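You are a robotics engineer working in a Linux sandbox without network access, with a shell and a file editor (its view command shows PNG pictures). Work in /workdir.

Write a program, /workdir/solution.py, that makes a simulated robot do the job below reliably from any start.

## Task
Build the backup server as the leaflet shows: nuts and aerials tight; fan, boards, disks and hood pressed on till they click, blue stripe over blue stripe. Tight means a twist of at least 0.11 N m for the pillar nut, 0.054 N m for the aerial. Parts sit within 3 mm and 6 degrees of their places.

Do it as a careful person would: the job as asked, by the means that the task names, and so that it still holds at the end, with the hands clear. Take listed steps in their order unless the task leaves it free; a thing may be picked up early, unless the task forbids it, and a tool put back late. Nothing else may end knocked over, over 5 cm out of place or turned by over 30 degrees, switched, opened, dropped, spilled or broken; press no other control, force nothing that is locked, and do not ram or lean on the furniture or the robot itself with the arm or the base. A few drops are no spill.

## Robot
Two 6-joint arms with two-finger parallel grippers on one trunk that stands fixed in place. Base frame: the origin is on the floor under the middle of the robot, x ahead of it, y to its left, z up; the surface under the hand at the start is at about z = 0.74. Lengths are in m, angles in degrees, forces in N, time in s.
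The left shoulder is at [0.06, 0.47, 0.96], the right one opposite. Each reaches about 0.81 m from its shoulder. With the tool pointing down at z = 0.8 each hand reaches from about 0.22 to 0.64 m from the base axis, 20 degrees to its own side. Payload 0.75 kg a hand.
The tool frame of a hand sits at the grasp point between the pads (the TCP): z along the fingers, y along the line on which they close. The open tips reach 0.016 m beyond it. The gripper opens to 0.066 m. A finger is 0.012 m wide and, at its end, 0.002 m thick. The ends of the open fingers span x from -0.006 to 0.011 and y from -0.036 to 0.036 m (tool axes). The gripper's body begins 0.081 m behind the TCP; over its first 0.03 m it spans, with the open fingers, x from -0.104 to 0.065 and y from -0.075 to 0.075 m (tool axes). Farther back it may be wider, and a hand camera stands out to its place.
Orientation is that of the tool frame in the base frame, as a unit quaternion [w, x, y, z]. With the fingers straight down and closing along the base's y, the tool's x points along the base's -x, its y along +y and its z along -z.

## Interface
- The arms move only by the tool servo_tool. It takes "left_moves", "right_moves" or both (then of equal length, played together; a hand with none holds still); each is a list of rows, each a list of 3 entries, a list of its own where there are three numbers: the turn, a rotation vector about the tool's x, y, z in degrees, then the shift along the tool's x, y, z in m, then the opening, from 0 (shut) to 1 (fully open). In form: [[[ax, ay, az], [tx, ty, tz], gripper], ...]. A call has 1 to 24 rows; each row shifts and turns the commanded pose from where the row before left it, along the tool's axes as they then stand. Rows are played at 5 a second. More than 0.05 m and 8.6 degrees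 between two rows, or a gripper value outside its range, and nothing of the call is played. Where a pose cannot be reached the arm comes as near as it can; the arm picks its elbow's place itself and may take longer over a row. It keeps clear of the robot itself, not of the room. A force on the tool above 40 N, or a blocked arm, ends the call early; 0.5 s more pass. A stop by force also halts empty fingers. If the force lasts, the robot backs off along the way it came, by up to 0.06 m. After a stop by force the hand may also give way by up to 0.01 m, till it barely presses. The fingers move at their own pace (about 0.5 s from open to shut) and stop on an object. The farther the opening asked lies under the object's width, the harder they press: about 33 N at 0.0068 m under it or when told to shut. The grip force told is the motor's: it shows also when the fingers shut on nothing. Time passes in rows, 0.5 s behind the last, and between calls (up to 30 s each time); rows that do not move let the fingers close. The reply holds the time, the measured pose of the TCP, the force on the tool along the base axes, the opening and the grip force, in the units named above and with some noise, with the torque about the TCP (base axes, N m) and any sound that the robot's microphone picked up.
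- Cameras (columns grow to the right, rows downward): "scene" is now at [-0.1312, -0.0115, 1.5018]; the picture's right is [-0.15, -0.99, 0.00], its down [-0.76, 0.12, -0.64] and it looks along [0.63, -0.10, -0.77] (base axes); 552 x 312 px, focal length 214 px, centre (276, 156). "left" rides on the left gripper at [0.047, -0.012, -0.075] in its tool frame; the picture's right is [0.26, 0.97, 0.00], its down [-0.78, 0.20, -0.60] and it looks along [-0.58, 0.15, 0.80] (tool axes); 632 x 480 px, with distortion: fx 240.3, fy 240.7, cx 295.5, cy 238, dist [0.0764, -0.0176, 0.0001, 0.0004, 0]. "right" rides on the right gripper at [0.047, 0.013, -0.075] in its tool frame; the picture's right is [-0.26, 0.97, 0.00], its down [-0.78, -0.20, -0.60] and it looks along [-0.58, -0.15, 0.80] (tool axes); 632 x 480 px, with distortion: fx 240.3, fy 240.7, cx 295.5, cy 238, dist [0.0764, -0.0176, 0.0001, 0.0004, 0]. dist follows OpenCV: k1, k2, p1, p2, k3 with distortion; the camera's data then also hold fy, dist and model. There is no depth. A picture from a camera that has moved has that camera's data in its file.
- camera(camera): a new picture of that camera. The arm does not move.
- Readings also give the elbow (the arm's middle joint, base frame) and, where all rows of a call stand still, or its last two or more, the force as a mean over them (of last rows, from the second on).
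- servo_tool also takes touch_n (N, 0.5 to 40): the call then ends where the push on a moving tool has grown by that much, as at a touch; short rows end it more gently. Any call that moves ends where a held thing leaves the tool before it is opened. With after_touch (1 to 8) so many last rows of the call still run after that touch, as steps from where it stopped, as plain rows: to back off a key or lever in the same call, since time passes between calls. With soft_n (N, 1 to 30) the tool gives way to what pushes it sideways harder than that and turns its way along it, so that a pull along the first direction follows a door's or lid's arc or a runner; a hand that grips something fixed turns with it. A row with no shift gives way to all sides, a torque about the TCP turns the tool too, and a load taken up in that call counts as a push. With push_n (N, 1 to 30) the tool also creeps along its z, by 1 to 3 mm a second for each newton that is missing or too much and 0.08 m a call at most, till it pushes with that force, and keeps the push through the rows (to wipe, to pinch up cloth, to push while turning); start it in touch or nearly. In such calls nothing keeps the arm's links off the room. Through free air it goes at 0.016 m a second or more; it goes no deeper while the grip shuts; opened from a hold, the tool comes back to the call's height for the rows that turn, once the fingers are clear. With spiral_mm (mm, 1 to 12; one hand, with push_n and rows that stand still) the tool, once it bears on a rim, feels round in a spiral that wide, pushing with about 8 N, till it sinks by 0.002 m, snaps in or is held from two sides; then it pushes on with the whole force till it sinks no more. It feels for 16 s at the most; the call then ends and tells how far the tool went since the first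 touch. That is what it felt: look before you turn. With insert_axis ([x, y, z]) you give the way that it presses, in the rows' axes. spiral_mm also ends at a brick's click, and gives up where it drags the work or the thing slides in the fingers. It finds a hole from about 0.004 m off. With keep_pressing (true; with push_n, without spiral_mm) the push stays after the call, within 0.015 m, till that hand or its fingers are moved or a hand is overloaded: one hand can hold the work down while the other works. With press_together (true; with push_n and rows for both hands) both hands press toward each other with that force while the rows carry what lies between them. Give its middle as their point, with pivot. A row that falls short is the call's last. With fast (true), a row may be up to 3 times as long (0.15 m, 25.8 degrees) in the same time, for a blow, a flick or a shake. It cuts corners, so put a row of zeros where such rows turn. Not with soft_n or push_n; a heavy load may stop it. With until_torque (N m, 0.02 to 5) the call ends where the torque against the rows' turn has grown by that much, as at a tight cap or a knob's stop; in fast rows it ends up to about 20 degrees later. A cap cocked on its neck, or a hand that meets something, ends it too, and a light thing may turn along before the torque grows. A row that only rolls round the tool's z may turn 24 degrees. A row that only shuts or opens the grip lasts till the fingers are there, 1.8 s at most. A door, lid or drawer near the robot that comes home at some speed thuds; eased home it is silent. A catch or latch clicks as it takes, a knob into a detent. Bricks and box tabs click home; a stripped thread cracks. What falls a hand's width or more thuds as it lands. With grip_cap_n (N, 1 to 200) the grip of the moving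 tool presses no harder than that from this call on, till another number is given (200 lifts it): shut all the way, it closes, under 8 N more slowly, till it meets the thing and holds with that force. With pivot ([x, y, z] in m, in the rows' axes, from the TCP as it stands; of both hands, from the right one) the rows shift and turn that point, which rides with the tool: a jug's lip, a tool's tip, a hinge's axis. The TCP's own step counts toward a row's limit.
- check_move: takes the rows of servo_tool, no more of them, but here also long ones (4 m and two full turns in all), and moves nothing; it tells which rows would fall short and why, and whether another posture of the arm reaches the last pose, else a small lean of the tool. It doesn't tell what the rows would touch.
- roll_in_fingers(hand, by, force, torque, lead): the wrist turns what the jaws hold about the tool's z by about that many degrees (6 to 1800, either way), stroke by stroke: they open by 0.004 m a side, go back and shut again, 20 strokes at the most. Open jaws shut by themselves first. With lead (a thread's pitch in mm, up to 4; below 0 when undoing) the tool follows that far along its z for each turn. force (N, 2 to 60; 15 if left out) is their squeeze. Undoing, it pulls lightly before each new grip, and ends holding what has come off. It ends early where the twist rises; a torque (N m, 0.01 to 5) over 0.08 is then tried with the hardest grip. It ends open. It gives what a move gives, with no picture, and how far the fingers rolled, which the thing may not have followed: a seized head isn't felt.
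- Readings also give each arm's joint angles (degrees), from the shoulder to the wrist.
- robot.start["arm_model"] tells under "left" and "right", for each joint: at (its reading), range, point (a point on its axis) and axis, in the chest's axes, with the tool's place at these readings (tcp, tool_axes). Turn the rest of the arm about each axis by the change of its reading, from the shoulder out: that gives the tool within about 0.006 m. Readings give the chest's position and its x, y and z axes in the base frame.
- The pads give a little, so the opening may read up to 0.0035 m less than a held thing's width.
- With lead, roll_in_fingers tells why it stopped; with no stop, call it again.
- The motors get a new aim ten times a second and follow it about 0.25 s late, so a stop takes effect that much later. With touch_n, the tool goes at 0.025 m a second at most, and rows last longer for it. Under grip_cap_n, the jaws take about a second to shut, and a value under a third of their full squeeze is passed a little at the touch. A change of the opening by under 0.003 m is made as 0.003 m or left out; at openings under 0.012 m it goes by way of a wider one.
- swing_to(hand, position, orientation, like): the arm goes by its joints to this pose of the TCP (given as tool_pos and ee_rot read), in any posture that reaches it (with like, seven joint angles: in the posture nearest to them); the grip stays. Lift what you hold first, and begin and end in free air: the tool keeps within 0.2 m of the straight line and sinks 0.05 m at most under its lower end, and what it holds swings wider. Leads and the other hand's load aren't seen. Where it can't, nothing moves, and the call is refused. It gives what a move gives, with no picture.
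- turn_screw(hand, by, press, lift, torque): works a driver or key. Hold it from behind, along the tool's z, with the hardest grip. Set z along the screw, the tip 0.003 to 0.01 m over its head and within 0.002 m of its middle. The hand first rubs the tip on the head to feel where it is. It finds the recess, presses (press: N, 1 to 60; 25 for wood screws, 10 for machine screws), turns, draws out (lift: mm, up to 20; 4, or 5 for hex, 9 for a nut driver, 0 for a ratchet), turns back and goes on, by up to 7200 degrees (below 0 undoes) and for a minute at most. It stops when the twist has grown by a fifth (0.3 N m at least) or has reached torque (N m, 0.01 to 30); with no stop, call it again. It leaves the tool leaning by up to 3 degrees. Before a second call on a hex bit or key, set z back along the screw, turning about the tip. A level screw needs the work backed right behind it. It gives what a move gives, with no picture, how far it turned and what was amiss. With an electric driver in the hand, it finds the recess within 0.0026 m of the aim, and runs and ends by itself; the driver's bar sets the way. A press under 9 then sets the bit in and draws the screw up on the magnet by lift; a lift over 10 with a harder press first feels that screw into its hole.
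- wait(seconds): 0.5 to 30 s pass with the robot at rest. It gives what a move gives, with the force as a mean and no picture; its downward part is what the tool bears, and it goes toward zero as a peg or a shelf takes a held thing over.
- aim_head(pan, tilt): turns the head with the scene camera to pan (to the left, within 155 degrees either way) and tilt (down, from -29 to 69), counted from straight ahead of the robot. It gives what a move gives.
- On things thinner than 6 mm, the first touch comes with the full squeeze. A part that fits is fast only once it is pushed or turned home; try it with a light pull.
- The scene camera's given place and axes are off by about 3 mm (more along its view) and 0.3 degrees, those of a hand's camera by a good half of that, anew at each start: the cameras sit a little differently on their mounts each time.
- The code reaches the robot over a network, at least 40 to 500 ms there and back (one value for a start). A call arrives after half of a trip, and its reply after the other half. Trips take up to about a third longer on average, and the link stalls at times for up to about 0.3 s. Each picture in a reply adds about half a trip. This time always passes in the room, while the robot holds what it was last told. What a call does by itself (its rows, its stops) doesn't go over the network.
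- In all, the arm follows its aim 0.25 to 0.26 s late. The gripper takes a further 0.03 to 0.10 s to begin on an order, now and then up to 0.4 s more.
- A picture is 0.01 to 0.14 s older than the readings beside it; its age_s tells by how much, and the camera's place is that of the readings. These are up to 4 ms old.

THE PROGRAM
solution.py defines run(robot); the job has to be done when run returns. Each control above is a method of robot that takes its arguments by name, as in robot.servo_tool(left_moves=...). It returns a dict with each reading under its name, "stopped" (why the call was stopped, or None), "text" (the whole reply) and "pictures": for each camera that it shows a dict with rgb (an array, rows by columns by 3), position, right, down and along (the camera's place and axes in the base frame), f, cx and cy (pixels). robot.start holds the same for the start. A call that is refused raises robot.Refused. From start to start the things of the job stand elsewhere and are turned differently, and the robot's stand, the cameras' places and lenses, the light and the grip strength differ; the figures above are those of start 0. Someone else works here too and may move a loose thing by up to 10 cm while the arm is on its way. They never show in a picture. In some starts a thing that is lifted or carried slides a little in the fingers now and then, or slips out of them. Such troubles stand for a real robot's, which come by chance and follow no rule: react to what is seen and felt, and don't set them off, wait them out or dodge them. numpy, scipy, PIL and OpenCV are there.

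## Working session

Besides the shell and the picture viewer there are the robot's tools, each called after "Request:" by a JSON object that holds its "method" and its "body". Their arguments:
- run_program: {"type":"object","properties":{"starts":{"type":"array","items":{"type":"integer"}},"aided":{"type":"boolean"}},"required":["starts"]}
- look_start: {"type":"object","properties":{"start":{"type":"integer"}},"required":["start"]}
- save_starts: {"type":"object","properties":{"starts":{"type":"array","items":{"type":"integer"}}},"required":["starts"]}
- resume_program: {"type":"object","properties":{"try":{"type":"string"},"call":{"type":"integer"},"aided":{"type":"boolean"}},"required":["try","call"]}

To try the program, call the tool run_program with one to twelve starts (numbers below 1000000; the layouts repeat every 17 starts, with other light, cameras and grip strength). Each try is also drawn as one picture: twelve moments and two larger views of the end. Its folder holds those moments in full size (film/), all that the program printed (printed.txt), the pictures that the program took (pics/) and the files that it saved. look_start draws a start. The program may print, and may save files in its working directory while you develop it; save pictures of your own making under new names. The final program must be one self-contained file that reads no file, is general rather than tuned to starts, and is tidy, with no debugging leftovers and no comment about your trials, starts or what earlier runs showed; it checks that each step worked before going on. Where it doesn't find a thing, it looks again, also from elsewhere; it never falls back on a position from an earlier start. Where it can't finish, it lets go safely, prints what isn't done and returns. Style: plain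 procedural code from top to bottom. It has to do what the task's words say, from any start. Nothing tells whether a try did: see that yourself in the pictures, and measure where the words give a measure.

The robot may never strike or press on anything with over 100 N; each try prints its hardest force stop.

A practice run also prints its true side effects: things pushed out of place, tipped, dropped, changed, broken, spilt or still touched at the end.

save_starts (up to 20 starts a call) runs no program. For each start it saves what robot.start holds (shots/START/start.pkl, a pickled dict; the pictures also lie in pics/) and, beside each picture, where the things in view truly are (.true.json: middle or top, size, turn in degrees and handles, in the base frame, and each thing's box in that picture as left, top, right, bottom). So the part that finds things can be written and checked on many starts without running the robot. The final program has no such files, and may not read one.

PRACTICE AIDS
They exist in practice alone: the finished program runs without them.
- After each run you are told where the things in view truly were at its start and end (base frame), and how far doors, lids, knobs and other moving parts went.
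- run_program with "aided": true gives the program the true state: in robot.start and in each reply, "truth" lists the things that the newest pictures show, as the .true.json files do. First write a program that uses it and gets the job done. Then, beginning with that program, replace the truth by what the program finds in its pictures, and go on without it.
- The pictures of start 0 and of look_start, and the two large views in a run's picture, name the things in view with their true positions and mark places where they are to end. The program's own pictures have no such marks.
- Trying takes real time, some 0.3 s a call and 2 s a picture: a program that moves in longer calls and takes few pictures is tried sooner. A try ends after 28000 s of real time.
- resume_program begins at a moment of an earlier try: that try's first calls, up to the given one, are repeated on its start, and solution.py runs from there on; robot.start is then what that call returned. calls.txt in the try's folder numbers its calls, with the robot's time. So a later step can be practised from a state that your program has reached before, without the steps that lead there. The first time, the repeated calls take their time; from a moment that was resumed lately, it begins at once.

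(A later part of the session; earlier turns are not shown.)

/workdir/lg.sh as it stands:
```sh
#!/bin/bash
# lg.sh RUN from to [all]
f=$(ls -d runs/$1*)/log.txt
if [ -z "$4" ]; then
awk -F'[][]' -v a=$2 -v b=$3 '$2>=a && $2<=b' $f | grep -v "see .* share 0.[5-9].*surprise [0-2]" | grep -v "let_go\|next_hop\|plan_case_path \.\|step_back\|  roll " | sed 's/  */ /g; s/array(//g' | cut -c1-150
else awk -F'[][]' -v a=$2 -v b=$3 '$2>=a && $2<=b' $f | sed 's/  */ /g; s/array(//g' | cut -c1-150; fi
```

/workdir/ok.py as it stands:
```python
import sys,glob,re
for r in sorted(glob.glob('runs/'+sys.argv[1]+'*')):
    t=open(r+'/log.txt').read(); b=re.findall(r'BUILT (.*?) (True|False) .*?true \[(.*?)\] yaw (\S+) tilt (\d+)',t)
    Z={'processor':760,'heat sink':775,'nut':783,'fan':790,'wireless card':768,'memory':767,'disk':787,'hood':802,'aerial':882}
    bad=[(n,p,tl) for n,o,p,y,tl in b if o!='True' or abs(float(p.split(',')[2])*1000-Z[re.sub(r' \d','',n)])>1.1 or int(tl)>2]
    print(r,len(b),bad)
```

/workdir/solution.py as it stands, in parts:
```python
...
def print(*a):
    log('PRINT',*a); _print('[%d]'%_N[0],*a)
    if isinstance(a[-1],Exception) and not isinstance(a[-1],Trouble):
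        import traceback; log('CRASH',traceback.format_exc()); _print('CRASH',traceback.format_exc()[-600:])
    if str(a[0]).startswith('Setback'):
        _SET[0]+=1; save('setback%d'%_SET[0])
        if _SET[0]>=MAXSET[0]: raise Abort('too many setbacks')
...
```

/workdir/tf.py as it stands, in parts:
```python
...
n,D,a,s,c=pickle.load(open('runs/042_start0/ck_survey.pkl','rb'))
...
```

```bash
cd /workdir && python3 ok.py 077; ./lg.sh 077_start233 108 226 | head -50; cat src/55_case.py; ls runs/077_start233/ | grep see_01[5-6]
```

```text
runs/077_start225 13 []
runs/077_start226 13 []
runs/077_start227 13 []
runs/077_start228 13 []
runs/077_start230 13 []
runs/077_start232 13 []
runs/077_start233 0 []
runs/077_start235 13 []
runs/077_start236 13 []
runs/077_start237 13 []
runs/077_start239 13 []
runs/077_start246 13 []
[114] pick done 9s ('F [-2.6 6. 1.4] T [-0.05 -0.08 -0.02] w 36.4 sq 32', [-0.2, -0. , 0.3, 0. , -0.1, -0. ]))
[116] held processor [-0.1 0.2 -0.2 0.1 -1. -0.1] true [0.307, 0.035, 0.795] yaw -86.0 tilt 1 est-true [-5. 2. -1.]
[116] line_up left [-33 0 17 0 0] 0.006500000000000001 False
[118] <servo_tool> stopped in row 5 (left hand): the held thing left the tool; the commanded pose is now the measured one ['stopped in row 5 (left han
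[119] lose processor
[119] PRINT Setback with the processor: the processor is not where it was
[119] CHECKPOINT setback1 call 119
[147] find_small processor .
[147] close_views processor [271. 188. 767.]
[162] EXAMINED processor True 15s evidence 0.64 tilt 51 true [0.363, 0.044, 0.743] yaw -127.0 tilt 180 est-true [-96. 149. 14.]
[162] find_small done 45s (None, [265., 192., 755.]), np.float64(0.63), 'true [0.363, 0.044, 0.743] yaw -127.0 tilt 180 est-true [-96. 149. 14.]')
[162] plan_case_path done 80s 
[162] PRINT Setback with the processor: no grip leads the processor to its seat
[162] CHECKPOINT setback2 call 162
[190] find_small processor .
[190] close_views processor [269. 189. 767.]
[205] EXAMINED processor True 9s evidence 0.66 tilt 49 true [0.363, 0.044, 0.743] yaw -127.0 tilt 180 est-true [-89. 150. 14.]
[205] find_small done 44s (None, [272., 193., 755.]), np.float64(0.66), 'true [0.363, 0.044, 0.743] yaw -127.0 tilt 180 est-true [-89. 150. 14.]')
[205] plan_case_path done 26s 
[205] draw_case .
[205] pick left case [457 134 740 40 0] lean 0 w 16 at [45. 0. 22.]
[215] pick done 17s ('F [-2.6 0.7 4. ] T [-0.03 -0.18 -0.08] w 16.1 sq 33', [-0.8, 0. , -0.1, -0. , -0.1, -0. ]))
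[217] carrying [441.8 142.4 741. 45.6 0.3 0.2] [-0.4 0.1 0.5 -0.2 -0. -0.1] load 5.0 F [ 8.5 -4.9 -10.3] T [ 0.16 -0.19 0.04] w 16.1 sq 32 true [0.446
[219] carrying [440.5 142.6 741.5 45.6 0.2 0.3] [-0.5 0.1 0.5 -0.3 -0. -0.1] load 5.0 F [ 7.3 -5.1 -11.2] T [ 0.26 -0.22 0.06] w 16.1 sq 33 true [0.44
[224] draw_case done 27s ([-0.1, -1.2, -0. , 0. , 0. , -0.3]), 'true [0.445, 0.141, 0.757] yaw 45.0 tilt 0 est-true [-5. 2. 0.]')
[224] PRINT Setback with the processor: no grip leads the processor to its seat
[224] CHECKPOINT setback3 call 224


# ---------------------------------------------------------------- planning where the case is worked on

# What it costs to change the grip on a part by setting it down, and to slide the case once more.
HOP_TOLLS = {"aerial": 2.5, "hood": 30, "wireless card": 30, "memory": 30, "disk": 30}
SLIDE_TOLL = 0.8


def in_case(name):
    """A part's seat in the case's frame."""
    return np.eye(4) if name == "case" else in_case(SEATS[name][0]) @ SEATS[name][1]


def reach_costs(poses, hand, tools):
    """For each pose of the case, how hard it is for a hand to reach the best of these poses over it."""
    wrists = [poses[:, :3, :3] @ apply(tool, -HAND_LENGTH * Z) + poses[:, :3, 3] for tool in tools]
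    spare = 0.588 - norm(np.array(wrists) - SHOULDERS[hand]).min(0)
    return np.where(spare > -0.017, 0.5 * np.maximum(1 - spare / 0.025, 0) ** 2 + np.maximum(-spare, 0) / 0.002, 30)


def work_costs(poses, names):
    """For each pose of the case, how hard it is to fit these parts there, going by the arms' reach."""
    total = np.zeros(len(poses))
    for name in names:
        kind = kind_of(name)
        grips, seats = GRIPS[kind], above(in_case(name), HEADROOM.get(kind, 10) * MM) @ seat_turns(name)[::2 if kind in RODS else 1]
        now, toll = picking_costs(name)[1].min(0), HOP_TOLLS.get(kind, 1.2)
        if now.min() > 1.5 and kind in RODS and pose_of(name)[2, 3] < TABLE_Z + 0.01:
            total += 5 * np.maximum(1 - footprint_room("case", poses, distance_from(covered(name, 0))) / 0.06, 0)
        now = np.minimum(now, np.minimum(toll + now.min(1, keepdims=True), toll + 1.3))
        total += np.min([now[h, i:i + 2].min() + 2 * np.sin(grips[i]["lean"] * DEG) ** 2 + reach_costs(poses, hand, seats @ grips[i]["pose"])
                         for i in range(0, len(grips), 2) if grips[i]["fits"] for h, hand in enumerate(HANDS)], axis=0)
        if kind == "aerial":
            total += np.min([reach_costs(poses, hand, seats[:1] @ grips[0]["pose"]) for hand in HANDS], axis=0)
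    return total


def movable_parts():
    """The small parts that lie loose on the table and are not hard to pick up."""
    return [name for name in SEATS if name not in LARGE and NODES[name]["parent"] is None and picking_costs(name)[1].min() < 1.5]


def with_case_at(pose, costs_of, name):
    """What these costs for a part come to once the case stands at this pose."""
    here, NODES["case"]["pose"] = NODES["case"]["pose"], pose
    costs = costs_of(name)
    NODES["case"]["pose"] = here
    return costs


def blocked(case, name, loose):
    """True if something would be in the way of taking or fitting a part once the case stands at this pose."""
    fitting = with_case_at(case, fitting_costs, name)
    picking = 0 if name in loose else with_case_at(case, picking_costs, name)[1].min(0)
    return not np.isfinite((fitting + (picking if kind_of(name) in EDGE_ON else np.min(picking))).min())


def best_stand(poses, scores, names, loose):
    """The number of the best pose for the case, counting the parts that could not be fitted there."""
    tried = {}
    while len(tried) < 25 and scores.min() < min(tried.values(), default=np.inf):
        best = scores.argmin()
        tried[best] = scores[best] + sum(6 * 0.8 ** i * blocked(poses[best], name, loose) for i, name in enumerate(names))
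        scores = np.where(np.abs((poses - poses[best]) * (0.1, 0.1, 0, 1)).max((1, 2)) < 0.012, np.inf, scores)
    return min(tried, key=tried.get)


def plan_case_path(names, stay_toll=-SLIDE_TOLL):
    """The poses through which to slide the case to the best place for fitting these parts."""
    start, first, loose = pose_of("case"), (36, 28, 0), movable_parts()
    grid = np.stack(np.meshgrid(start[0, 3] + np.arange(-36, 17) * 0.008, start[1, 3] + np.arange(-28, 29) * 0.008,
                                heading(start) + np.arange(72) * 5 * DEG, indexing="ij"), -1)
    poses = frame(turn(Z, grid[..., 2]), np.concatenate([grid[..., :2], np.full_like(grid[..., 2:], TABLE_Z)], -1))
    gaps = footprint_room("case", poses, room_map(["case"] + loose + list(HANDS), 0.012))
    tolls = np.where(gaps >= np.clip(gaps[first], 0.001, 0.006), 0.03 + 0.2 * np.maximum(1 - gaps / 0.016, 0) ** 2, np.inf)
    tolls[[0, -1]] = tolls[:, [0, -1]] = np.inf
    in_way, free = np.zeros(tolls.shape), np.isfinite(tolls)
    for name in loose:
        in_way[free] += footprint_room("case", poses[free], np.where(covered(name, 0.016), 0.0, 1.0)) == 0
    tolls += 0.02 * in_way
    spent, before = np.full(tolls.shape, np.inf), None
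    spent[first] = 0
    moves = [(axis, way) for axis in range(3) for way in SIDES]
    while not np.array_equal(spent, before):
        before = spent
        for axis, way in moves:
            spent = np.minimum(spent, np.roll(spent, way, axis) + tolls * (1.5 if axis == 2 else 1))
    open_nodes = np.argwhere(np.isfinite(spent))
    index = tuple(open_nodes.T)
    scores = spent[index] + 0.7 * in_way[index] + 10 * np.minimum(tolls[index], 0.25) + work_costs(poses[index], names)
    scores += np.where(spent[index] == 0, stay_toll, max(stay_toll, 0) * (spent[index] < 0.1))
    path = [open_nodes[best_stand(poses[index], scores, names, loose)]]
    while spent[tuple(path[0])] > 0:
        around = [(path[0] + way * np.eye(3, dtype=int)[axis]) % spent.shape for axis, way in moves]
        path.insert(0, min(around, key=lambda node: spent[tuple(node)]))
    path = grid[tuple(np.array(path).T)]
    path[:, 2] = np.unwrap(path[:, 2])
    for _ in range(6):
        path[1:-1] = (path[:-2] + 2 * path[1:-1] + path[2:]) / 4
    return np.array([flat(*node) for node in path])


def room_beside(path):
    """For each cell of the table, how far it is from the way of the case."""
    return distance_from(np.any([covered("case", 0, pose) for pose in path], axis=0))


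def case_grip_costs(path):
    """The cost of each grip of each hand on the case along this path; endless where a fitted part is in the way."""
    grips = GRIPS["case"]
    free = unblocked("case") & [(grip["pads"][2, 3] > 0.1) == in_place("hood") for grip in grips]
    costs = grip_costs("case", path, free) + [np.sin(grip["lean"] * DEG) ** 2 for grip in grips]
    return costs + np.array([[np.inf if held_by(hand) else 0] for hand in HANDS])
see_0151.jpg
```

```bash
cd /workdir && cat build.py && python3 build.py && wc solution.py && python3 - <<'E'
import ast,re,collections
src=open('solution.py').read(); t=ast.parse(src)
defs=[n.name for n in t.body if isinstance(n,(ast.FunctionDef,ast.ClassDef))]
for n in t.body:
    if isinstance(n,ast.Assign):
        for x in ast.walk(n.targets[0]):
            if isinstance(x,ast.Name): defs.append(x.id)
    if isinstance(n,(ast.Import,ast.ImportFrom)): defs+=[a.asname or a.name for a in n.names]
uses=collections.Counter(x.id for x in ast.walk(t) if isinstance(x,ast.Name) and isinstance(x.ctx,ast.Load))
print('unused',[d for d in defs if not uses[d]]); print('dups',[d for d,c in collections.Counter(defs).items() if c>1])
import builtins
for f in t.body:
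    if isinstance(f,ast.FunctionDef):
        st={x.id for x in ast.walk(f) if isinstance(x,ast.Name) and isinstance(x.ctx,ast.Store)}|{a.arg for x in ast.walk(f) if isinstance(x,ast.arguments) for a in x.args+x.kwonlyargs+([x.vararg] if x.vararg else [])+([x.kwarg] if x.kwarg else [])}|{x.name for x in ast.walk(f) if isinstance(x,(ast.ExceptHandler,ast.FunctionDef)) and x.name and x is not f}
        ld={x.id for x in ast.walk(f) if isinstance(x,ast.Name) and isinstance(x.ctx,ast.Load)}
        u=st-ld-{'_'}; m=ld-st-set(defs)-set(dir(builtins))
        if u or m: print(f.name,'unused',u,'missing',m)
print('longest line',max(map(len,src.split('\n'))), sum(len(l)>140 for l in src.split('\n')))
E
sed -n 1,150p solution.py
```

```text
import sys,glob
parts=[open(f).read() for f in sorted(glob.glob('/workdir/src/*.py'))]
for f in sys.argv[1:]: parts.append('\n\n'+open(f).read())
open('/workdir/solution.py','w').write(''.join(parts))
compile(''.join(parts),'solution.py','exec')
  2758  17043 128970 solution.py
unused ['run']
dups []
height_to_clear unused {'name'} missing set()
longest line 146 6
import numpy as np
import cv2
from scipy.spatial import ConvexHull
from scipy.spatial.distance import cdist
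from scipy.spatial.transform import Rotation

MM = 0.001
DEG = np.pi / 180
TABLE_Z = 0.74
HANDS = ("left", "right")
X, Y, Z = np.eye(3)


# ---------------------------------------------------------------- frames

def turn(axis, angle):
    """The rotation about a unit axis; an array of angles gives an array of rotations."""
    cross = np.array([[0, -axis[2], axis[1]], [axis[2], 0, -axis[0]], [-axis[1], axis[0], 0]])
    angle = np.asarray(angle)[..., None, None]
    return np.eye(3) + np.sin(angle) * cross + (1 - np.cos(angle)) * (cross @ cross)


def frame(R=np.eye(3), p=(0, 0, 0)):
    T = np.tile(np.eye(4), np.broadcast_shapes(np.shape(R)[:-2], np.shape(p)[:-1]) + (1, 1))
    T[..., :3, :3] = R
    T[..., :3, 3] = p
    return T


def shift(x=0.0, y=0.0, z=0.0):
    return frame(p=(x, y, z))


def spin(axis, angle):
    return frame(turn(axis, angle))


def flat(x, y, yaw, z=TABLE_Z):
    return frame(turn(Z, yaw), (x, y, z))


def above(pose, height):
    return shift(z=height) @ pose


def inverse(T):
    return frame(T[:3, :3].T, -T[:3, :3].T @ T[:3, 3])


def apply(T, points):
    return np.asarray(points) @ T[:3, :3].T + T[:3, 3]


def from_twist(v):
    return frame(Rotation.from_rotvec(v[..., 3:]).as_matrix(), v[..., :3])


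def to_twist(T):
    return np.r_[T[:3, 3], Rotation.from_matrix(T[:3, :3]).as_rotvec()]


def adjoint(T):
    """Takes a twist in the frame T to the same twist in T's parent frame."""
    R = T[:3, :3]
    return np.block([[R, np.cross(T[:3, 3], R.T).T], [np.zeros((3, 3)), R]])


def heading(T):
    return np.arctan2(T[1, 0], T[0, 0])


def flattened(T):
    """The pose flat on the table under this one."""
    return flat(T[0, 3], T[1, 3], heading(T))


def wrap(angle):
    return (angle + np.pi) % (2 * np.pi) - np.pi


def norm(v):
    return np.linalg.norm(v, axis=-1)


def unit(v):
    return v / np.maximum(norm(v), 1e-12)[..., None]


# ---------------------------------------------------------------- the arm's build

SHOULDERS = {"left": np.array([0.06, 0.47, 0.96]), "right": np.array([0.06, -0.47, 0.96])}
JOINT_SIGNS = {"left": np.array([-1, 1, 1, -1, 1, -1]), "right": np.ones(6)}
JOINT_AXES = (Z, Y, Y, Z, Y, Z)
LINKS = ((0, 0, 0), (0, 0, 0), (0.0595, 0, 0.3), (0, 0, 0.3), (0, 0, 0), (0, 0, 0))
UPPER_ARM, ELBOW_OFFSET, FOREARM, HAND_LENGTH = np.hypot(0.0595, 0.3), np.arctan2(0.0595, 0.3), 0.3, 0.1998
JOINT_LOW = np.array([-150, -70, 33, -125, 12, -168]) * DEG
JOINT_HIGH = np.array([150, 68, 160, 125, 120, 168]) * DEG
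STIFFNESS = np.array([43, 265, 227, 42, 45, 10.4])
REACH, GIVE = 0.593, 5 * DEG
DOWN = np.diag([-1.0, 1, -1])


def joint_frames(hand, joints):
    frames = [frame(p=SHOULDERS[hand])]
    for axis, link, angle in zip(JOINT_AXES, LINKS, joints):
        frames.append(frames[-1] @ frame(turn(axis, angle), link))
    return frames[1:]


def tool_pose(hand, joints):
    return joint_frames(hand, joints)[-1] @ shift(z=HAND_LENGTH)


def jacobian(hand, joints):
    """Shift and turn of the TCP (base axes) for a turn of each joint."""
    frames = joint_frames(hand, joints)
    tcp = apply(frames[-1], HAND_LENGTH * Z)
    axes = np.array([T[:3, :3] @ axis for T, axis in zip(frames, JOINT_AXES)])
    return np.r_[np.cross(axes, tcp - [T[:3, 3] for T in frames]).T, axes.T]


def joints_for(hand, pose):
    """Joint angles for one pose of the tool or for an array of poses."""
    wrist = pose[..., :3, 3] - HAND_LENGTH * pose[..., :3, 2] - SHOULDERS[hand]
    bend = np.arccos(np.clip((norm(wrist) ** 2 - UPPER_ARM ** 2 - FOREARM ** 2) / (2 * UPPER_ARM * FOREARM), -1, 1))
    upper = (np.arctan2(norm(wrist[..., :2]), wrist[..., 2])
             - np.arctan2(FOREARM * np.sin(bend), UPPER_ARM + FOREARM * np.cos(bend)))
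    waist = np.arctan2(wrist[..., 1], wrist[..., 0])
    rest = np.swapaxes(turn(Z, waist) @ turn(Y, upper + bend), -1, -2) @ pose[..., :3, :3]
    return np.stack([waist, upper - ELBOW_OFFSET, bend + ELBOW_OFFSET, np.arctan2(rest[..., 1, 2], rest[..., 0, 2]),
                     np.arccos(np.clip(rest[..., 2, 2], -1, 1)), np.arctan2(rest[..., 2, 1], -rest[..., 2, 0])], -1)


def within_reach(hand, pose, pivot=np.zeros(3)):
    """Leans poses that are just out of reach a little about a point of the tool, which brings the wrist nearer."""
    centre, lever = pose[..., :3, :3] @ pivot + pose[..., :3, 3], pose[..., :3, :3] @ (-HAND_LENGTH * Z - pivot)
    out = centre + lever - SHOULDERS[hand]
    axis = np.cross(unit(out), lever)
    lean = unit(axis) * np.clip((norm(out) - REACH) / (norm(axis) + 1e-9), 0, GIVE)[..., None]
    R = Rotation.from_rotvec(lean.reshape(-1, 3)).as_matrix().reshape(lean.shape + (3,))
    return frame(R, centre - (R @ centre[..., None])[..., 0]) @ pose


def joint_room(joints):
    """How far the joint nearest to a limit is from it; below zero, the posture is out of reach."""
    return np.minimum(joints - JOINT_LOW, JOINT_HIGH - joints).min(-1)


# ---------------------------------------------------------------- solids
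```

```bash
cd /workdir && cat src/20_shapes.py src/30_vision.py src/35_world.py
```

```text
# ---------------------------------------------------------------- solids

# Colour of a face that looks up, colour of one that looks sideways, and how far its brightness may stray.
LOOKS = {
    "table": ((175, 177, 170), (175, 177, 170), 25),
    "floor": ((45, 45, 48), (45, 45, 48), 100),
    "black": ((52, 52, 52), (20, 20, 20), 8),
    "board": ((38, 92, 58), (25, 70, 38), 8),
    "dark": ((22, 22, 22), (15, 15, 15), 5),
    "gold": ((195, 160, 70), (195, 160, 70), 10),
    "white": ((195, 193, 175), (75, 78, 62), 10),
    "blue": ((45, 72, 125), (18, 38, 68), 5),
    "red": ((150, 42, 42), (105, 25, 25), 10),
    "wood": ((180, 142, 98), (110, 80, 48), 10),
    "hood": ((122, 130, 143), (58, 58, 60), 10),
    "grey": ((78, 78, 78), (26, 26, 26), 8),
    "brass": ((165, 130, 35), (135, 105, 20), 30),
    "steel": ((190, 190, 190), (115, 115, 112), 60),
    "lid": ((205, 205, 205), (40, 80, 52), 30),
    "azure": ((70, 100, 170), (30, 45, 90), 8),
    "fins": ((60, 60, 60), (105, 105, 102), 50),
    "chip": ((45, 42, 40), (45, 38, 30), 10),
    "green": ((62, 135, 90), (25, 70, 38), 12),
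    "soot": ((32, 32, 32), (32, 32, 32), 8),
    "finger": ((22, 22, 22), (22, 22, 22), 10),
}


def block(x, y, half_x, half_y, z0, z1, look, seen=1.0):
    """A box, in mm. `seen` is the share of its edges to look for; with 0 it only hides what lies behind it."""
    return [dict(middle=np.array([x, y, (z0 + z1) / 2]) * MM, half=np.array([half_x, half_y, (z1 - z0) / 2]) * MM,
                 look=look, seen=seen, taper=None)]


def rod(x, y, radius, z0, z1, look, seen=1.0, taper=1.0):
    return [dict(block(x, y, radius, radius, z0, z1, look, seen)[0], taper=taper)]


def fence(x, y, half_x, half_y, wall, z0, z1, look):
    """Four walls round a rectangle with these outer measures."""
    return [solid for s in (-1, 1) for solid in
            block(x + s * (half_x - wall / 2), y, wall / 2, half_y, z0, z1, look)
            + block(x, y + s * (half_y - wall / 2), half_x - wall, wall / 2, z0, z1, look)]


def circle(count):
    angles = np.arange(count) * 2 * np.pi / count
    return np.c_[np.cos(angles), np.sin(angles), np.zeros(count)]


def solid_corners(solid):
    if "corners" in solid:
        return solid["corners"]
    if solid["taper"] is None:
        corners = np.array([[x, y, z] for x in (-1, 1) for y in (-1, 1) for z in (-1, 1)])
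    else:
        corners = np.r_[circle(14) - Z, circle(14) * solid["taper"] + Z]
    return solid["middle"] + corners * solid["half"]


def solid_edges(solid):
    """Points along the edges of a solid, and the step from each to the next."""
    if not solid["seen"]:
        return np.zeros((0, 3)), np.zeros((0, 3))
    half, points, steps = solid["half"], [], []
    if solid["taper"] is None:
        for a, b, c in ((0, 1, 2), (1, 2, 0), (2, 0, 1)):
            count = int(2 * half[a] / (1.5 * MM))
            along = np.outer((np.arange(count) + 0.5) * 2 / max(count, 1) - 1, np.eye(3)[a])
            for side in (np.eye(3)[b] * i + np.eye(3)[c] * j for i in (-1, 1) for j in (-1, 1)):
                points.append(along + side)
                steps.append(np.tile(np.eye(3)[a] * 2 / max(count, 1), (count, 1)))
    else:
        ring = circle(max(12, int(2 * np.pi * half[0] / (1.5 * MM))))
        for size, end in ((1.0, -Z), (solid["taper"], Z)):
            points.append(ring * size + end)
            steps.append(np.cross(Z, ring) * size * 2 * np.pi / len(ring))
    return solid["middle"] + np.vstack(points) * half, np.vstack(steps) * half


def rod_outline(solid, eye):
    """Points along the two outlines of a rod, as seen from `eye`."""
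    middle, half = solid["middle"], solid["half"]
    count = int(2 * half[2] / (1.5 * MM))
    apart = (eye - middle) / half
    slope, mean = (solid["taper"] - 1) / 2, (solid["taper"] + 1) / 2
    cosine = (mean + slope * apart[2]) / max(norm(apart[:2]), 1e-9)
    if count == 0 or abs(cosine) > 0.9:
        return np.zeros((0, 3)), np.zeros((0, 3))
    height = np.tile((np.arange(count) + 0.5) * 2 / count - 1, 2)[:, None]
    angle = np.arctan2(apart[1], apart[0]) + np.repeat([-1, 1], count) * np.arccos(cosine)
    out = np.c_[np.cos(angle), np.sin(angle), np.zeros(2 * count)]
    return middle + (out * (mean + slope * height) + Z * height) * half, (out * slope + Z) * half * 2 / count


def make_shape(solids):
    planes = [np.unique(ConvexHull(solid_corners(s)).equations.round(7), axis=0) for s in solids]
    edges = [solid_edges(s) for s in solids]
    corners = np.vstack([solid_corners(s) for s in solids])
    return dict(solids=solids, planes=np.vstack(planes), first=np.cumsum([0] + [len(p) for p in planes])[:-1],
                points=np.vstack([e[0] for e in edges]), steps=np.vstack([e[1] for e in edges]),
                owner=np.concatenate([np.full(len(e[0]), i) for i, e in enumerate(edges)]),
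                looks=np.array([np.hstack(LOOKS[s["look"]]) for s in solids], float),
                seen=np.array([s["seen"] for s in solids], float), low=corners.min(0), high=corners.max(0))


def hull(corners, look):
    """A convex solid round these corners (mm) that only hides things."""
    return [dict(corners=np.array(corners, float) * MM, look=look, seen=0, taper=None)]


def finger_shape(side):
    """A finger in the tool's axes, with its pad in the plane y = 0."""
    wedge = [(9, -0.3, 17.3), (-2.4, -0.3, 17.3), (9, 1.5, 17.3), (25.5, 1, -42), (21, 30, -45),
             (-24, 5, -45), (-22, 30, -45), (-15, -0.3, -56)]
    base = [(x, y, z) for y in (3.5, 26) for x, z in ((23, -40.5), (28.5, -45), (29.5, -51), (23, -72), (-25, -72), (-25, -45))]
    return make_shape([s for part in (wedge, base) for s in hull(np.array(part) * (1, side, 1), "finger")])


FINGERS = {side: finger_shape(side) for side in (-1, 1)}
FLOOR = make_shape(block(-400, 0, 400, 900, -3, -2, "floor", 0))
HAND_BODY = make_shape(block(0, 0, 30, 80, -111, -79, "finger", 0) + block(-21, 0, 88, 30, -130, -75, "finger", 0)
                       + block(0, 0, 45, 45, -250, -111, "finger", 0))


# ---------------------------------------------------------------- pictures

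# Shadows change brightness but not colour, so a change of colour counts for more.
COLOUR_FIRST = (1.8 * np.eye(3) - 1.1 / 3).astype(np.float32)


def make_view(picture):
    image = cv2.GaussianBlur(picture["rgb"].astype(np.float32), (0, 0), 0.6)
    axes = Rotation.from_matrix(np.array([picture["right"], picture["down"], picture["along"]]).T).as_matrix()
    return dict(rgb=picture["rgb"], image=image, told=frame(axes, picture["position"]),
                focal=np.array([picture["f"], picture.get("fy", picture["f"])]),
                centre=np.array([picture["cx"], picture["cy"]]), dist=np.array(picture.get("dist", [0.0] * 5), float),
                gain=np.percentile(image[::4, ::4].reshape(-1, 3), 88, axis=0) / LOOKS["table"][0])


def project(view, points):
    """Pixels of points that are given in the camera's frame."""
    k1, k2, p1, p2, k3 = view["dist"]
    depth = np.maximum(points[..., 2], 1e-3)
    x, y = points[..., 0] / depth, points[..., 1] / depth
    r2 = np.minimum(x * x + y * y, 3.5)
    scale = 1 + r2 * (k1 + r2 * (k2 + r2 * k3))
    return np.stack([x * scale + 2 * p1 * x * y + p2 * (r2 + 2 * x * x),
                     y * scale + 2 * p2 * x * y + p1 * (r2 + 2 * y * y)], -1) * view["focal"] + view["centre"]


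def in_picture(view, pixels, margin=3):
    rows, columns = view["image"].shape[:2]
    return ((pixels >= margin) & (pixels < np.array([columns, rows]) - 1 - margin)).all(-1)


def sample(image, pixels):
    pixels = np.clip(pixels, -1e4, 1e4).astype(np.float32)
    return cv2.remap(image, pixels[..., 0], pixels[..., 1], cv2.INTER_LINEAR, borderMode=cv2.BORDER_REPLICATE)


def cast(rays, bodies, up):
    """What rays from the camera meet first: depth, colour and how far that may stray.

    bodies: (shape, pose in the camera's frame). up: the vertical in the camera's frame.
    """
    depth = np.full(len(rays), np.inf)
    colour = np.tile(np.array(LOOKS["table"][0], float), (len(rays), 1))
    stray = np.full(len(rays), float(LOOKS["table"][2]))
    for shape, pose in bodies:
        eye = inverse(pose)[:3, 3]
        ways = rays @ pose[:3, :3]
        ways[np.abs(ways) < 1e-9] = 1e-9
        a, b = (shape["low"] - eye) / ways, (shape["high"] - eye) / ways
        near = np.flatnonzero(np.maximum(np.minimum(a, b).max(1), 0) < np.maximum(a, b).min(1))
        if not len(near):
            continue
        normals = shape["planes"][:, :3].astype(np.float32)
        facing = ways[near].astype(np.float32) @ normals.T
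        facing[np.abs(facing) < 1e-9] = 1e-9
        reach = -(normals @ eye + shape["planes"][:, 3]).astype(np.float32) / facing
        entries = np.where(facing < 0, reach, -np.inf)
        enter = np.maximum.reduceat(entries, shape["first"], axis=1)
        leave = np.minimum.reduceat(np.where(facing > 0, reach, np.inf), shape["first"], axis=1)
        enter[(enter > leave) | (enter < 0)] = np.inf
        solid, hit = enter.argmin(1), enter.min(1)
        first = hit < depth[near]
        face = (entries[first] == hit[first, None]).argmax(1)
        level = np.clip(normals[face] @ (up @ pose[:3, :3]), 0, 1)[:, None]
        looks = shape["looks"][solid[first]]
        depth[near[first]] = hit[first]
        colour[near[first]] = looks[:, :3] * level + looks[:, 3:6] * (1 - level)
        stray[near[first]] = looks[:, 6]
    return depth, colour, stray


def visible_edges(view, shape, pose, bodies, up, spacing=4.0, most=500):
    """Edge points of a shape that the picture should show, with the change of colour across each."""
    points, steps, owner = [shape["points"]], [shape["steps"]], [shape["owner"]]
    for i, solid in enumerate(shape["solids"]):
        if solid["seen"] and solid["taper"] is not None:
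            outline = rod_outline(solid, inverse(pose)[:3, 3])
            points, steps, owner = points + [outline[0]], steps + [outline[1]], owner + [np.full(len(outline[0]), i)]
    points, steps, owner = np.vstack(points), np.vstack(steps), np.concatenate(owner)
    seen = apply(pose, points)
    pixels = project(view, seen)
    length = norm(project(view, apply(pose, points + steps)) - pixels)
    length *= in_picture(view, pixels) & (seen[:, 2] > 0.015)
    density = shape["seen"][owner]
    share = np.minimum(length / max(spacing, length @ density / (5 * most)), 1) * density
    keep = np.flatnonzero(np.diff(np.floor(np.cumsum(share)), prepend=0) > 0)
    rays = seen[keep] / seen[keep, 2:]
    clear = cast(rays, bodies, up)[0] > seen[keep, 2] - 0.4 * MM
    keep, rays = keep[clear], rays[clear]
    way = steps[keep] @ pose[:3, :3].T
    way = unit(way - rays * way[:, 2:])
    aside = np.c_[-way[:, 1], way[:, 0], np.zeros(len(way))] / view["focal"][0]
    depth, colour, stray = (v.reshape(4, len(keep), *v.shape[1:]) for v in
                            cast(np.vstack([rays + aside * d for d in (-0.6, 0.6, -2, 2)]), bodies, up))
    sharp, wide, stray = colour[1] - colour[0], colour[3] - colour[2], np.hypot(stray[0], stray[1])
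    change = (sharp + wide) / 2
    good = (norm(sharp) > 22) & (norm(change) > 22) & ((sharp * wide).sum(1) > 0.3 * norm(sharp) ** 2)
    good &= depth[:2].min(0) > seen[keep, 2] * 0.96
    good &= depth[2:].min(0) > seen[keep, 2] * 0.85
    keep = keep[good]
    return dict(points=points[keep], steps=steps[keep], owner=owner[keep], change=change[good] * view["gain"],
                signed=norm(change[good]) > 1.9 * stray[good])


def edge_pixels(view, edges, pose):
    pixels = project(view, apply(pose, edges["points"]))
    way = unit(project(view, apply(pose, edges["points"] + 0.2 * edges["steps"])) - pixels)
    return pixels, np.c_[-way[:, 1], way[:, 0]]


def edge_answer(edges, slope):
    """How well colour slopes (edge, trial, rgb) agree with the change expected at each edge; 1 is in full."""
    change, slope = edges["change"] @ COLOUR_FIRST, slope @ COLOUR_FIRST
    size = norm(change)[:, None]
    along = np.einsum("etc,ec->et", slope, change) / size
    along = np.where(edges["signed"][:, None], along, np.abs(along))
    return np.maximum(along, 0) ** 2 / (norm(slope) + 1e-6) / (0.075 * size + 4)


def find_edges(view, edges, pose, reach):
    """Adds to `edges` the best few places across each at which the picture shows such a change."""
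    pixels, normals = edge_pixels(view, edges, pose)
    offsets = np.arange(-reach - 1, reach + 1.01, 0.5)
    line = pixels[:, None] + offsets[:, None] * normals[:, None]
    way = np.c_[normals[:, 1], -normals[:, 0]][:, None]
    profile = sum(sample(view["image"], line + way * d) for d in (-1.0, 0.0, 1.0)) / 3
    answer = edge_answer(edges, profile[:, 2:] - profile[:, :-2])
    left, middle, right = answer[:, :-2], answer[:, 1:-1], answer[:, 2:]
    peaks = np.where((middle > left) & (middle >= right) & (middle > 0.25), middle, 0)
    places = offsets[2:-2] + 0.25 * (left - right) / np.minimum(left + right - 2 * middle, -1e-6)
    best = np.argsort(-peaks, axis=1)[:, :4]
    strength = np.take_along_axis(peaks, best, 1)
    edges.update(pixels=pixels, normals=normals, places=np.take_along_axis(places, best, 1),
                 strength=np.tanh(strength) * np.sqrt(strength / (strength[:, :1] + 1e-9)))


def edge_misfit(view, edges, pose, width):
    """Each edge's distance to its likeliest match, its weight, and how a twist of the shape changes that distance."""
    seen = apply(pose, edges["points"])
    pixels = project(view, seen)
    gaps = edges["places"] - ((pixels - edges["pixels"]) * edges["normals"]).sum(1)[:, None]
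    weights = edges["strength"] / (1 + (gaps / width) ** 2) ** 2
    best = weights.argmax(1)[:, None]
    slope = np.stack([((project(view, seen + axis * 1e-5) - pixels) * edges["normals"]).sum(1) / 1e-5
                      for axis in pose[:3, :3].T], 1)
    return (np.take_along_axis(gaps, best, 1)[:, 0], np.take_along_axis(weights, best, 1)[:, 0],
            np.c_[slope, np.cross(edges["points"], slope)])


def slopes(view):
    """Colour slopes along the columns and the rows, smoothed for a coarse search."""
    if "slopes" not in view:
        smooth = cv2.GaussianBlur(view["image"], (0, 0), 0.9)
        view["slopes"] = [cv2.Sobel(smooth, cv2.CV_32F, dx, 1 - dx, scale=0.18) for dx in (1, 0)]
    return view["slopes"]


def score_poses(view, edges, poses, most=130):
    """For each pose of the shape, the share of its edges that the picture bears out."""
    edges = {key: value[::max(1, len(value) // most)] for key, value in edges.items()}
    scores = []
    for batch in np.array_split(np.asarray(poses, np.float32), len(poses) // 1500 + 1):
        seen = np.einsum("tij,ej->eti", batch[:, :3, :3], edges["points"], optimize=True) + batch[:, :3, 3]
        pixels = project(view, seen)
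        way = np.einsum("tij,ej->eti", batch[:, :3, :3], edges["steps"], optimize=True)
        way = unit(way[..., :2] - seen[..., :2] * way[..., 2:] / seen[..., 2:])
        across, down = (sample(slope, pixels) for slope in slopes(view))
        answer = edge_answer(edges, down * way[..., :1] - across * way[..., 1:])
        scores.append((np.tanh(answer) * in_picture(view, pixels)).mean(0))
    return np.concatenate(scores)


def moved_poses(pose, twists):
    steps = np.tile(np.eye(4), (len(twists), 1, 1))
    steps[:, :3, :3] = Rotation.from_rotvec(twists[:, 3:]).as_matrix()
    steps[:, :3, 3] = twists[:, :3]
    return pose @ steps


def likely_twists(view, edges, pose, doubt, count=4):
    """Tries a grid over the three ways in which the doubt moves the edges most, and gives the best few twists."""
    values, vectors = np.linalg.eigh(doubt)
    root = vectors * np.sqrt(np.maximum(values, 0))
    pixels, normals = edge_pixels(view, edges, pose)
    effect = np.stack([((project(view, apply(pose @ from_twist(way * 0.01), edges["points"])) - pixels) * normals).sum(1)
                       for way in root.T], 1) * 100
    sizes, ways = np.linalg.svd(effect / np.sqrt(len(effect)), full_matrices=False)[1:]
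    pitch = max(1.3, (np.prod(np.maximum(6 * sizes[:3], 1.3)) / 9000) ** (1 / 3))
    axes = [np.arange(-int(3 * size / pitch), int(3 * size / pitch) + 1) * pitch for size in sizes[:3]]
    grid = np.stack(np.meshgrid(*axes), -1).reshape(-1, 3)
    grid = grid[norm(grid / sizes[:3]) <= 3.01]
    twists = (grid / sizes[:3]) @ ways[:3] @ root.T
    scores = score_poses(view, edges, moved_poses(pose, twists)) - 0.004 * norm(grid / sizes[:3]) ** 2
    best = []
    while len(best) < count and scores.max() > (0.8 * top if best else -1):
        i = scores.argmax()
        top = top if best else scores[i]
        best.append(twists[i])
        scores[norm(grid - grid[i]) < 2.2 * pitch] = -1
    return best


def settle_twist(view, edges, pose, twist, trust, reach):
    """Pulls the shape's edges onto the picture's. Gives the twist, what the picture says about it, and the share found."""
    find_edges(view, edges, pose @ from_twist(twist), reach)
    worth = min(1.0, 150 / len(edges["points"])) / 0.7 ** 2
    for width in [w for w in (4, 3, 2, 1.5, 1.2, 1, 1) if w < reach]:
        gaps, weights, slope = edge_misfit(view, edges, pose @ from_twist(twist), width)
        told = slope.T @ (slope * weights[:, None]) * worth
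        twist = twist + np.linalg.solve(told + trust, slope.T @ (weights * gaps) * worth - trust @ twist)
    return twist, told, weights.mean()


def fit_shape(view, shape, pose, doubt, bodies, up):
    """Finds a shape near `pose` (camera frame), with `doubt` the covariance of the twist that takes it to the truth."""
    edges = visible_edges(view, shape, pose, bodies + [(shape, pose)], up, spacing=3.0)
    if len(edges["points"]) < 12:
        return None
    trust = np.linalg.inv(doubt)
    trials = [settle_twist(view, dict(edges), pose, twist, trust, 5) for twist in likely_twists(view, edges, pose, doubt)]
    twist = max(trials, key=lambda t: t[2] - 0.003 * t[0] @ trust @ t[0])[0]
    found = pose @ from_twist(twist)
    edges = visible_edges(view, shape, found, bodies + [(shape, found)], up, spacing=3.0)
    if len(edges["points"]) < 12:
        return None
    twist, told, share = settle_twist(view, edges, pose, twist, trust, 3)
    return dict(twist=twist, told=told, trust=trust, share=share, edges=edges, pose=pose @ from_twist(twist),
                surprise=np.sqrt(twist @ trust @ twist))


# ---------------------------------------------------------------- what is known of the room

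# Hands, cameras and things hang in one tree of frames. One Kalman filter holds the doubt about all of them,
# and about the offsets of the joints, by which a hand truly lies some degrees from where it is read.

MOUNTS = {"left": from_twist(np.array([0.04705, -0.01249, -0.07465, -0.54422, -0.41868, 1.26413])),
          "right": from_twist(np.array([0.04719, 0.01224, -0.07577, -0.44837, -0.58196, 1.75971]))}
STATES = [hand + part for hand in HANDS for part in ("", " joints", " camera")] + list(THINGS)
SLOT = {name: slice(6 * i, 6 * i + 6) for i, name in enumerate(STATES)}
DOUBT = np.zeros((6 * len(STATES), 6 * len(STATES)))
NODES = {}


def spread(shifts, turns):
    """The covariance of a twist, from its deviations in mm and degrees."""
    return np.diag(np.r_[np.ones(3) * shifts * MM, np.ones(3) * turns * DEG] ** 2)


def spread_about(centre, shifts, turns):
    """The same, where the deviations are given along and about the axes of the frame `centre`."""
    return adjoint(centre) @ spread(shifts, turns) @ adjoint(centre).T


WOBBLE = spread(0.9, 0.3)
MOUNT_DOUBT = spread((1.2, 1.2, 2.3), 0.22)
OFFSETS_DOUBT = np.diag((np.array([1.2, 0.5, 0.5, 2.5, 2.0, 2.5]) * DEG) ** 2)


def note(name, parent, pose, doubt):
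    """Starts afresh with a thing that lies at `pose` in its parent's frame."""
    NODES[name] = dict(parent=parent, pose=pose)
    DOUBT[SLOT[name]] = DOUBT[:, SLOT[name]] = 0
    loosen(name, doubt)


def loosen(name, doubt):
    DOUBT[SLOT[name], SLOT[name]] += doubt


def pose_of(name):
    if name is None:
        return np.eye(4)
    node = NODES[name]
    if name in HANDS:
        return tool_pose(name, node["joints"] + node["offsets"]) @ node["pose"]
    return pose_of(node["parent"]) @ node["pose"]


def between(base, name):
    return inverse(pose_of(base)) @ pose_of(name)


def sway(name):
    """How the filter's states move a frame, as a twist in that frame."""
    slope = np.zeros((6, len(DOUBT)))
    if name is None:
        return slope
    node = NODES[name]
    if name in HANDS:
        slope[:, SLOT[name + " joints"]] = np.kron(np.eye(2), pose_of(name)[:3, :3].T) @ jacobian(name, node["joints"] + node["offsets"])
    else:
        slope = adjoint(inverse(node["pose"])) @ sway(node["parent"])
    slope[:, SLOT[name]] += np.eye(6)
    return slope


def sway_between(base, name):
    return sway(name) - adjoint(between(name, base)) @ sway(base)


def doubt_between(base, name):
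    slope = sway_between(base, name)
    return slope @ DOUBT @ slope.T


def learn(base, name, told, pull):
    """Takes in a measure of one frame from another: its information matrix, and that times the twist measured."""
    slope = sway_between(base, name)
    gain = DOUBT @ slope.T @ np.linalg.inv(np.eye(6) + told @ slope @ DOUBT @ slope.T)
    change = gain @ pull
    DOUBT[:] -= gain @ told @ slope @ DOUBT
    DOUBT[:] = (DOUBT + DOUBT.T) / 2
    for key, node in NODES.items():
        node["pose"] = node["pose"] @ from_twist(change[SLOT[key]])
    for hand in HANDS:
        NODES[hand]["offsets"] = NODES[hand]["offsets"] + change[SLOT[hand + " joints"]]


def insist(base, name, pose, doubt):
    """Takes in that a thing lies at `pose` in the frame of `base`, give or take `doubt`."""
    told = np.linalg.inv(doubt)
    learn(base, name, told, told @ to_twist(between(name, base) @ pose))


def attach(name, parent):
    """From now on the thing moves with this parent."""
    change = np.eye(len(DOUBT))
    change[SLOT[name]] = sway_between(parent, name)
    DOUBT[:] = change @ DOUBT @ change.T
    NODES[name].update(pose=between(parent, name), parent=parent)


def reframe(name, offset):
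    """Moves a thing's frame by this offset, with its doubt."""
    change = np.eye(len(DOUBT))
    change[SLOT[name], SLOT[name]] = adjoint(inverse(offset))
    DOUBT[:] = change @ DOUBT @ change.T
    NODES[name]["pose"] = NODES[name]["pose"] @ offset


def rides_on(name, base):
    return name == base or (name in NODES and rides_on(NODES[name]["parent"], base))


def root_of(name):
    """The thing that this one rides on and that itself stands on the table or is in a hand."""
    parent = NODES[name]["parent"]
    return root_of(parent) if parent in THINGS else name


def in_place(name):
    return name in NODES and NODES[name]["parent"] == SEATS[name][0]


def held_by(hand):
    return next((name for name in THINGS if name in NODES and NODES[name]["parent"] == hand), None)


def holder_of(name):
    return next((hand for hand in HANDS if held_by(hand) == name), None)


def other(hand):
    return HANDS[1 - HANDS.index(hand)]


def stand_at(hand, joints):
    """Notes new joint readings. The farther the hand has gone, the less its small stray is still the same."""
    node = NODES[hand]
    gone = norm(to_twist(inverse(tool_pose(hand, node["joints"])) @ tool_pose(hand, joints)) * (1, 1, 1, 0.12, 0.12, 0.12))
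    kept = np.exp(-(gone / 0.2) ** 1.5)
    DOUBT[SLOT[hand]] *= kept
    DOUBT[:, SLOT[hand]] *= kept
    loosen(hand, (1 - kept ** 2) * WOBBLE)
    node.update(joints=joints, pose=from_twist(kept * to_twist(node["pose"])))


def readings_for(hand, pose, pivot=np.zeros(3)):
    """The joint readings at which the hand truly has this pose (or these poses)."""
    return joints_for(hand, within_reach(hand, pose @ inverse(NODES[hand]["pose"]), pivot)) - NODES[hand]["offsets"]


def beliefs():
    return {name: dict(node) for name, node in NODES.items()}, DOUBT.copy()


def believe(nodes, doubt):
    NODES.clear()
    NODES.update({name: dict(node) for name, node in nodes.items()})
    DOUBT[:] = doubt


def note_hands():
    NODES.clear()
    for hand in HANDS:
        note(hand, None, np.eye(4), WOBBLE)
        note(hand + " camera", hand, MOUNTS[hand], MOUNT_DOUBT)
        NODES[hand].update(joints=np.zeros(6), offsets=np.zeros(6))
        DOUBT[SLOT[hand + " joints"]] = DOUBT[:, SLOT[hand + " joints"]] = 0
        loosen(hand + " joints", OFFSETS_DOUBT)
```

```bash
cd /workdir && grep -n "height_to_clear" src/*.py && sed -n 1,30p src/10_geometry.py && awk 'length>140{print FILENAME": "FNR": "length}' src/*.py && cat build.py
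```

```text
src/60_handling.py:40:def height_to_clear(name, tool, width):
src/60_handling.py:53:    height = height_to_clear(name, pose_of(name) @ tool, opening)
import numpy as np
import cv2
from scipy.spatial import ConvexHull
from scipy.spatial.distance import cdist
from scipy.spatial.transform import Rotation

MM = 0.001
DEG = np.pi / 180
TABLE_Z = 0.74
HANDS = ("left", "right")
X, Y, Z = np.eye(3)


# ---------------------------------------------------------------- frames

def turn(axis, angle):
    """The rotation about a unit axis; an array of angles gives an array of rotations."""
    cross = np.array([[0, -axis[2], axis[1]], [axis[2], 0, -axis[0]], [-axis[1], axis[0], 0]])
    angle = np.asarray(angle)[..., None, None]
    return np.eye(3) + np.sin(angle) * cross + (1 - np.cos(angle)) * (cross @ cross)


def frame(R=np.eye(3), p=(0, 0, 0)):
    T = np.tile(np.eye(4), np.broadcast_shapes(np.shape(R)[:-2], np.shape(p)[:-1]) + (1, 1))
    T[..., :3, :3] = R
    T[..., :3, 3] = p
    return T


def shift(x=0.0, y=0.0, z=0.0):
src/47_search.py: 33: 142
src/47_search.py: 248: 144
src/50_grips.py: 169: 141
src/50_grips.py: 193: 142
src/55_case.py: 32: 141
src/60_handling.py: 37: 146
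import sys,glob
parts=[open(f).read() for f in sorted(glob.glob('/workdir/src/*.py'))]
for f in sys.argv[1:]: parts.append('\n\n'+open(f).read())
open('/workdir/solution.py','w').write(''.join(parts))
compile(''.join(parts),'solution.py','exec')
```

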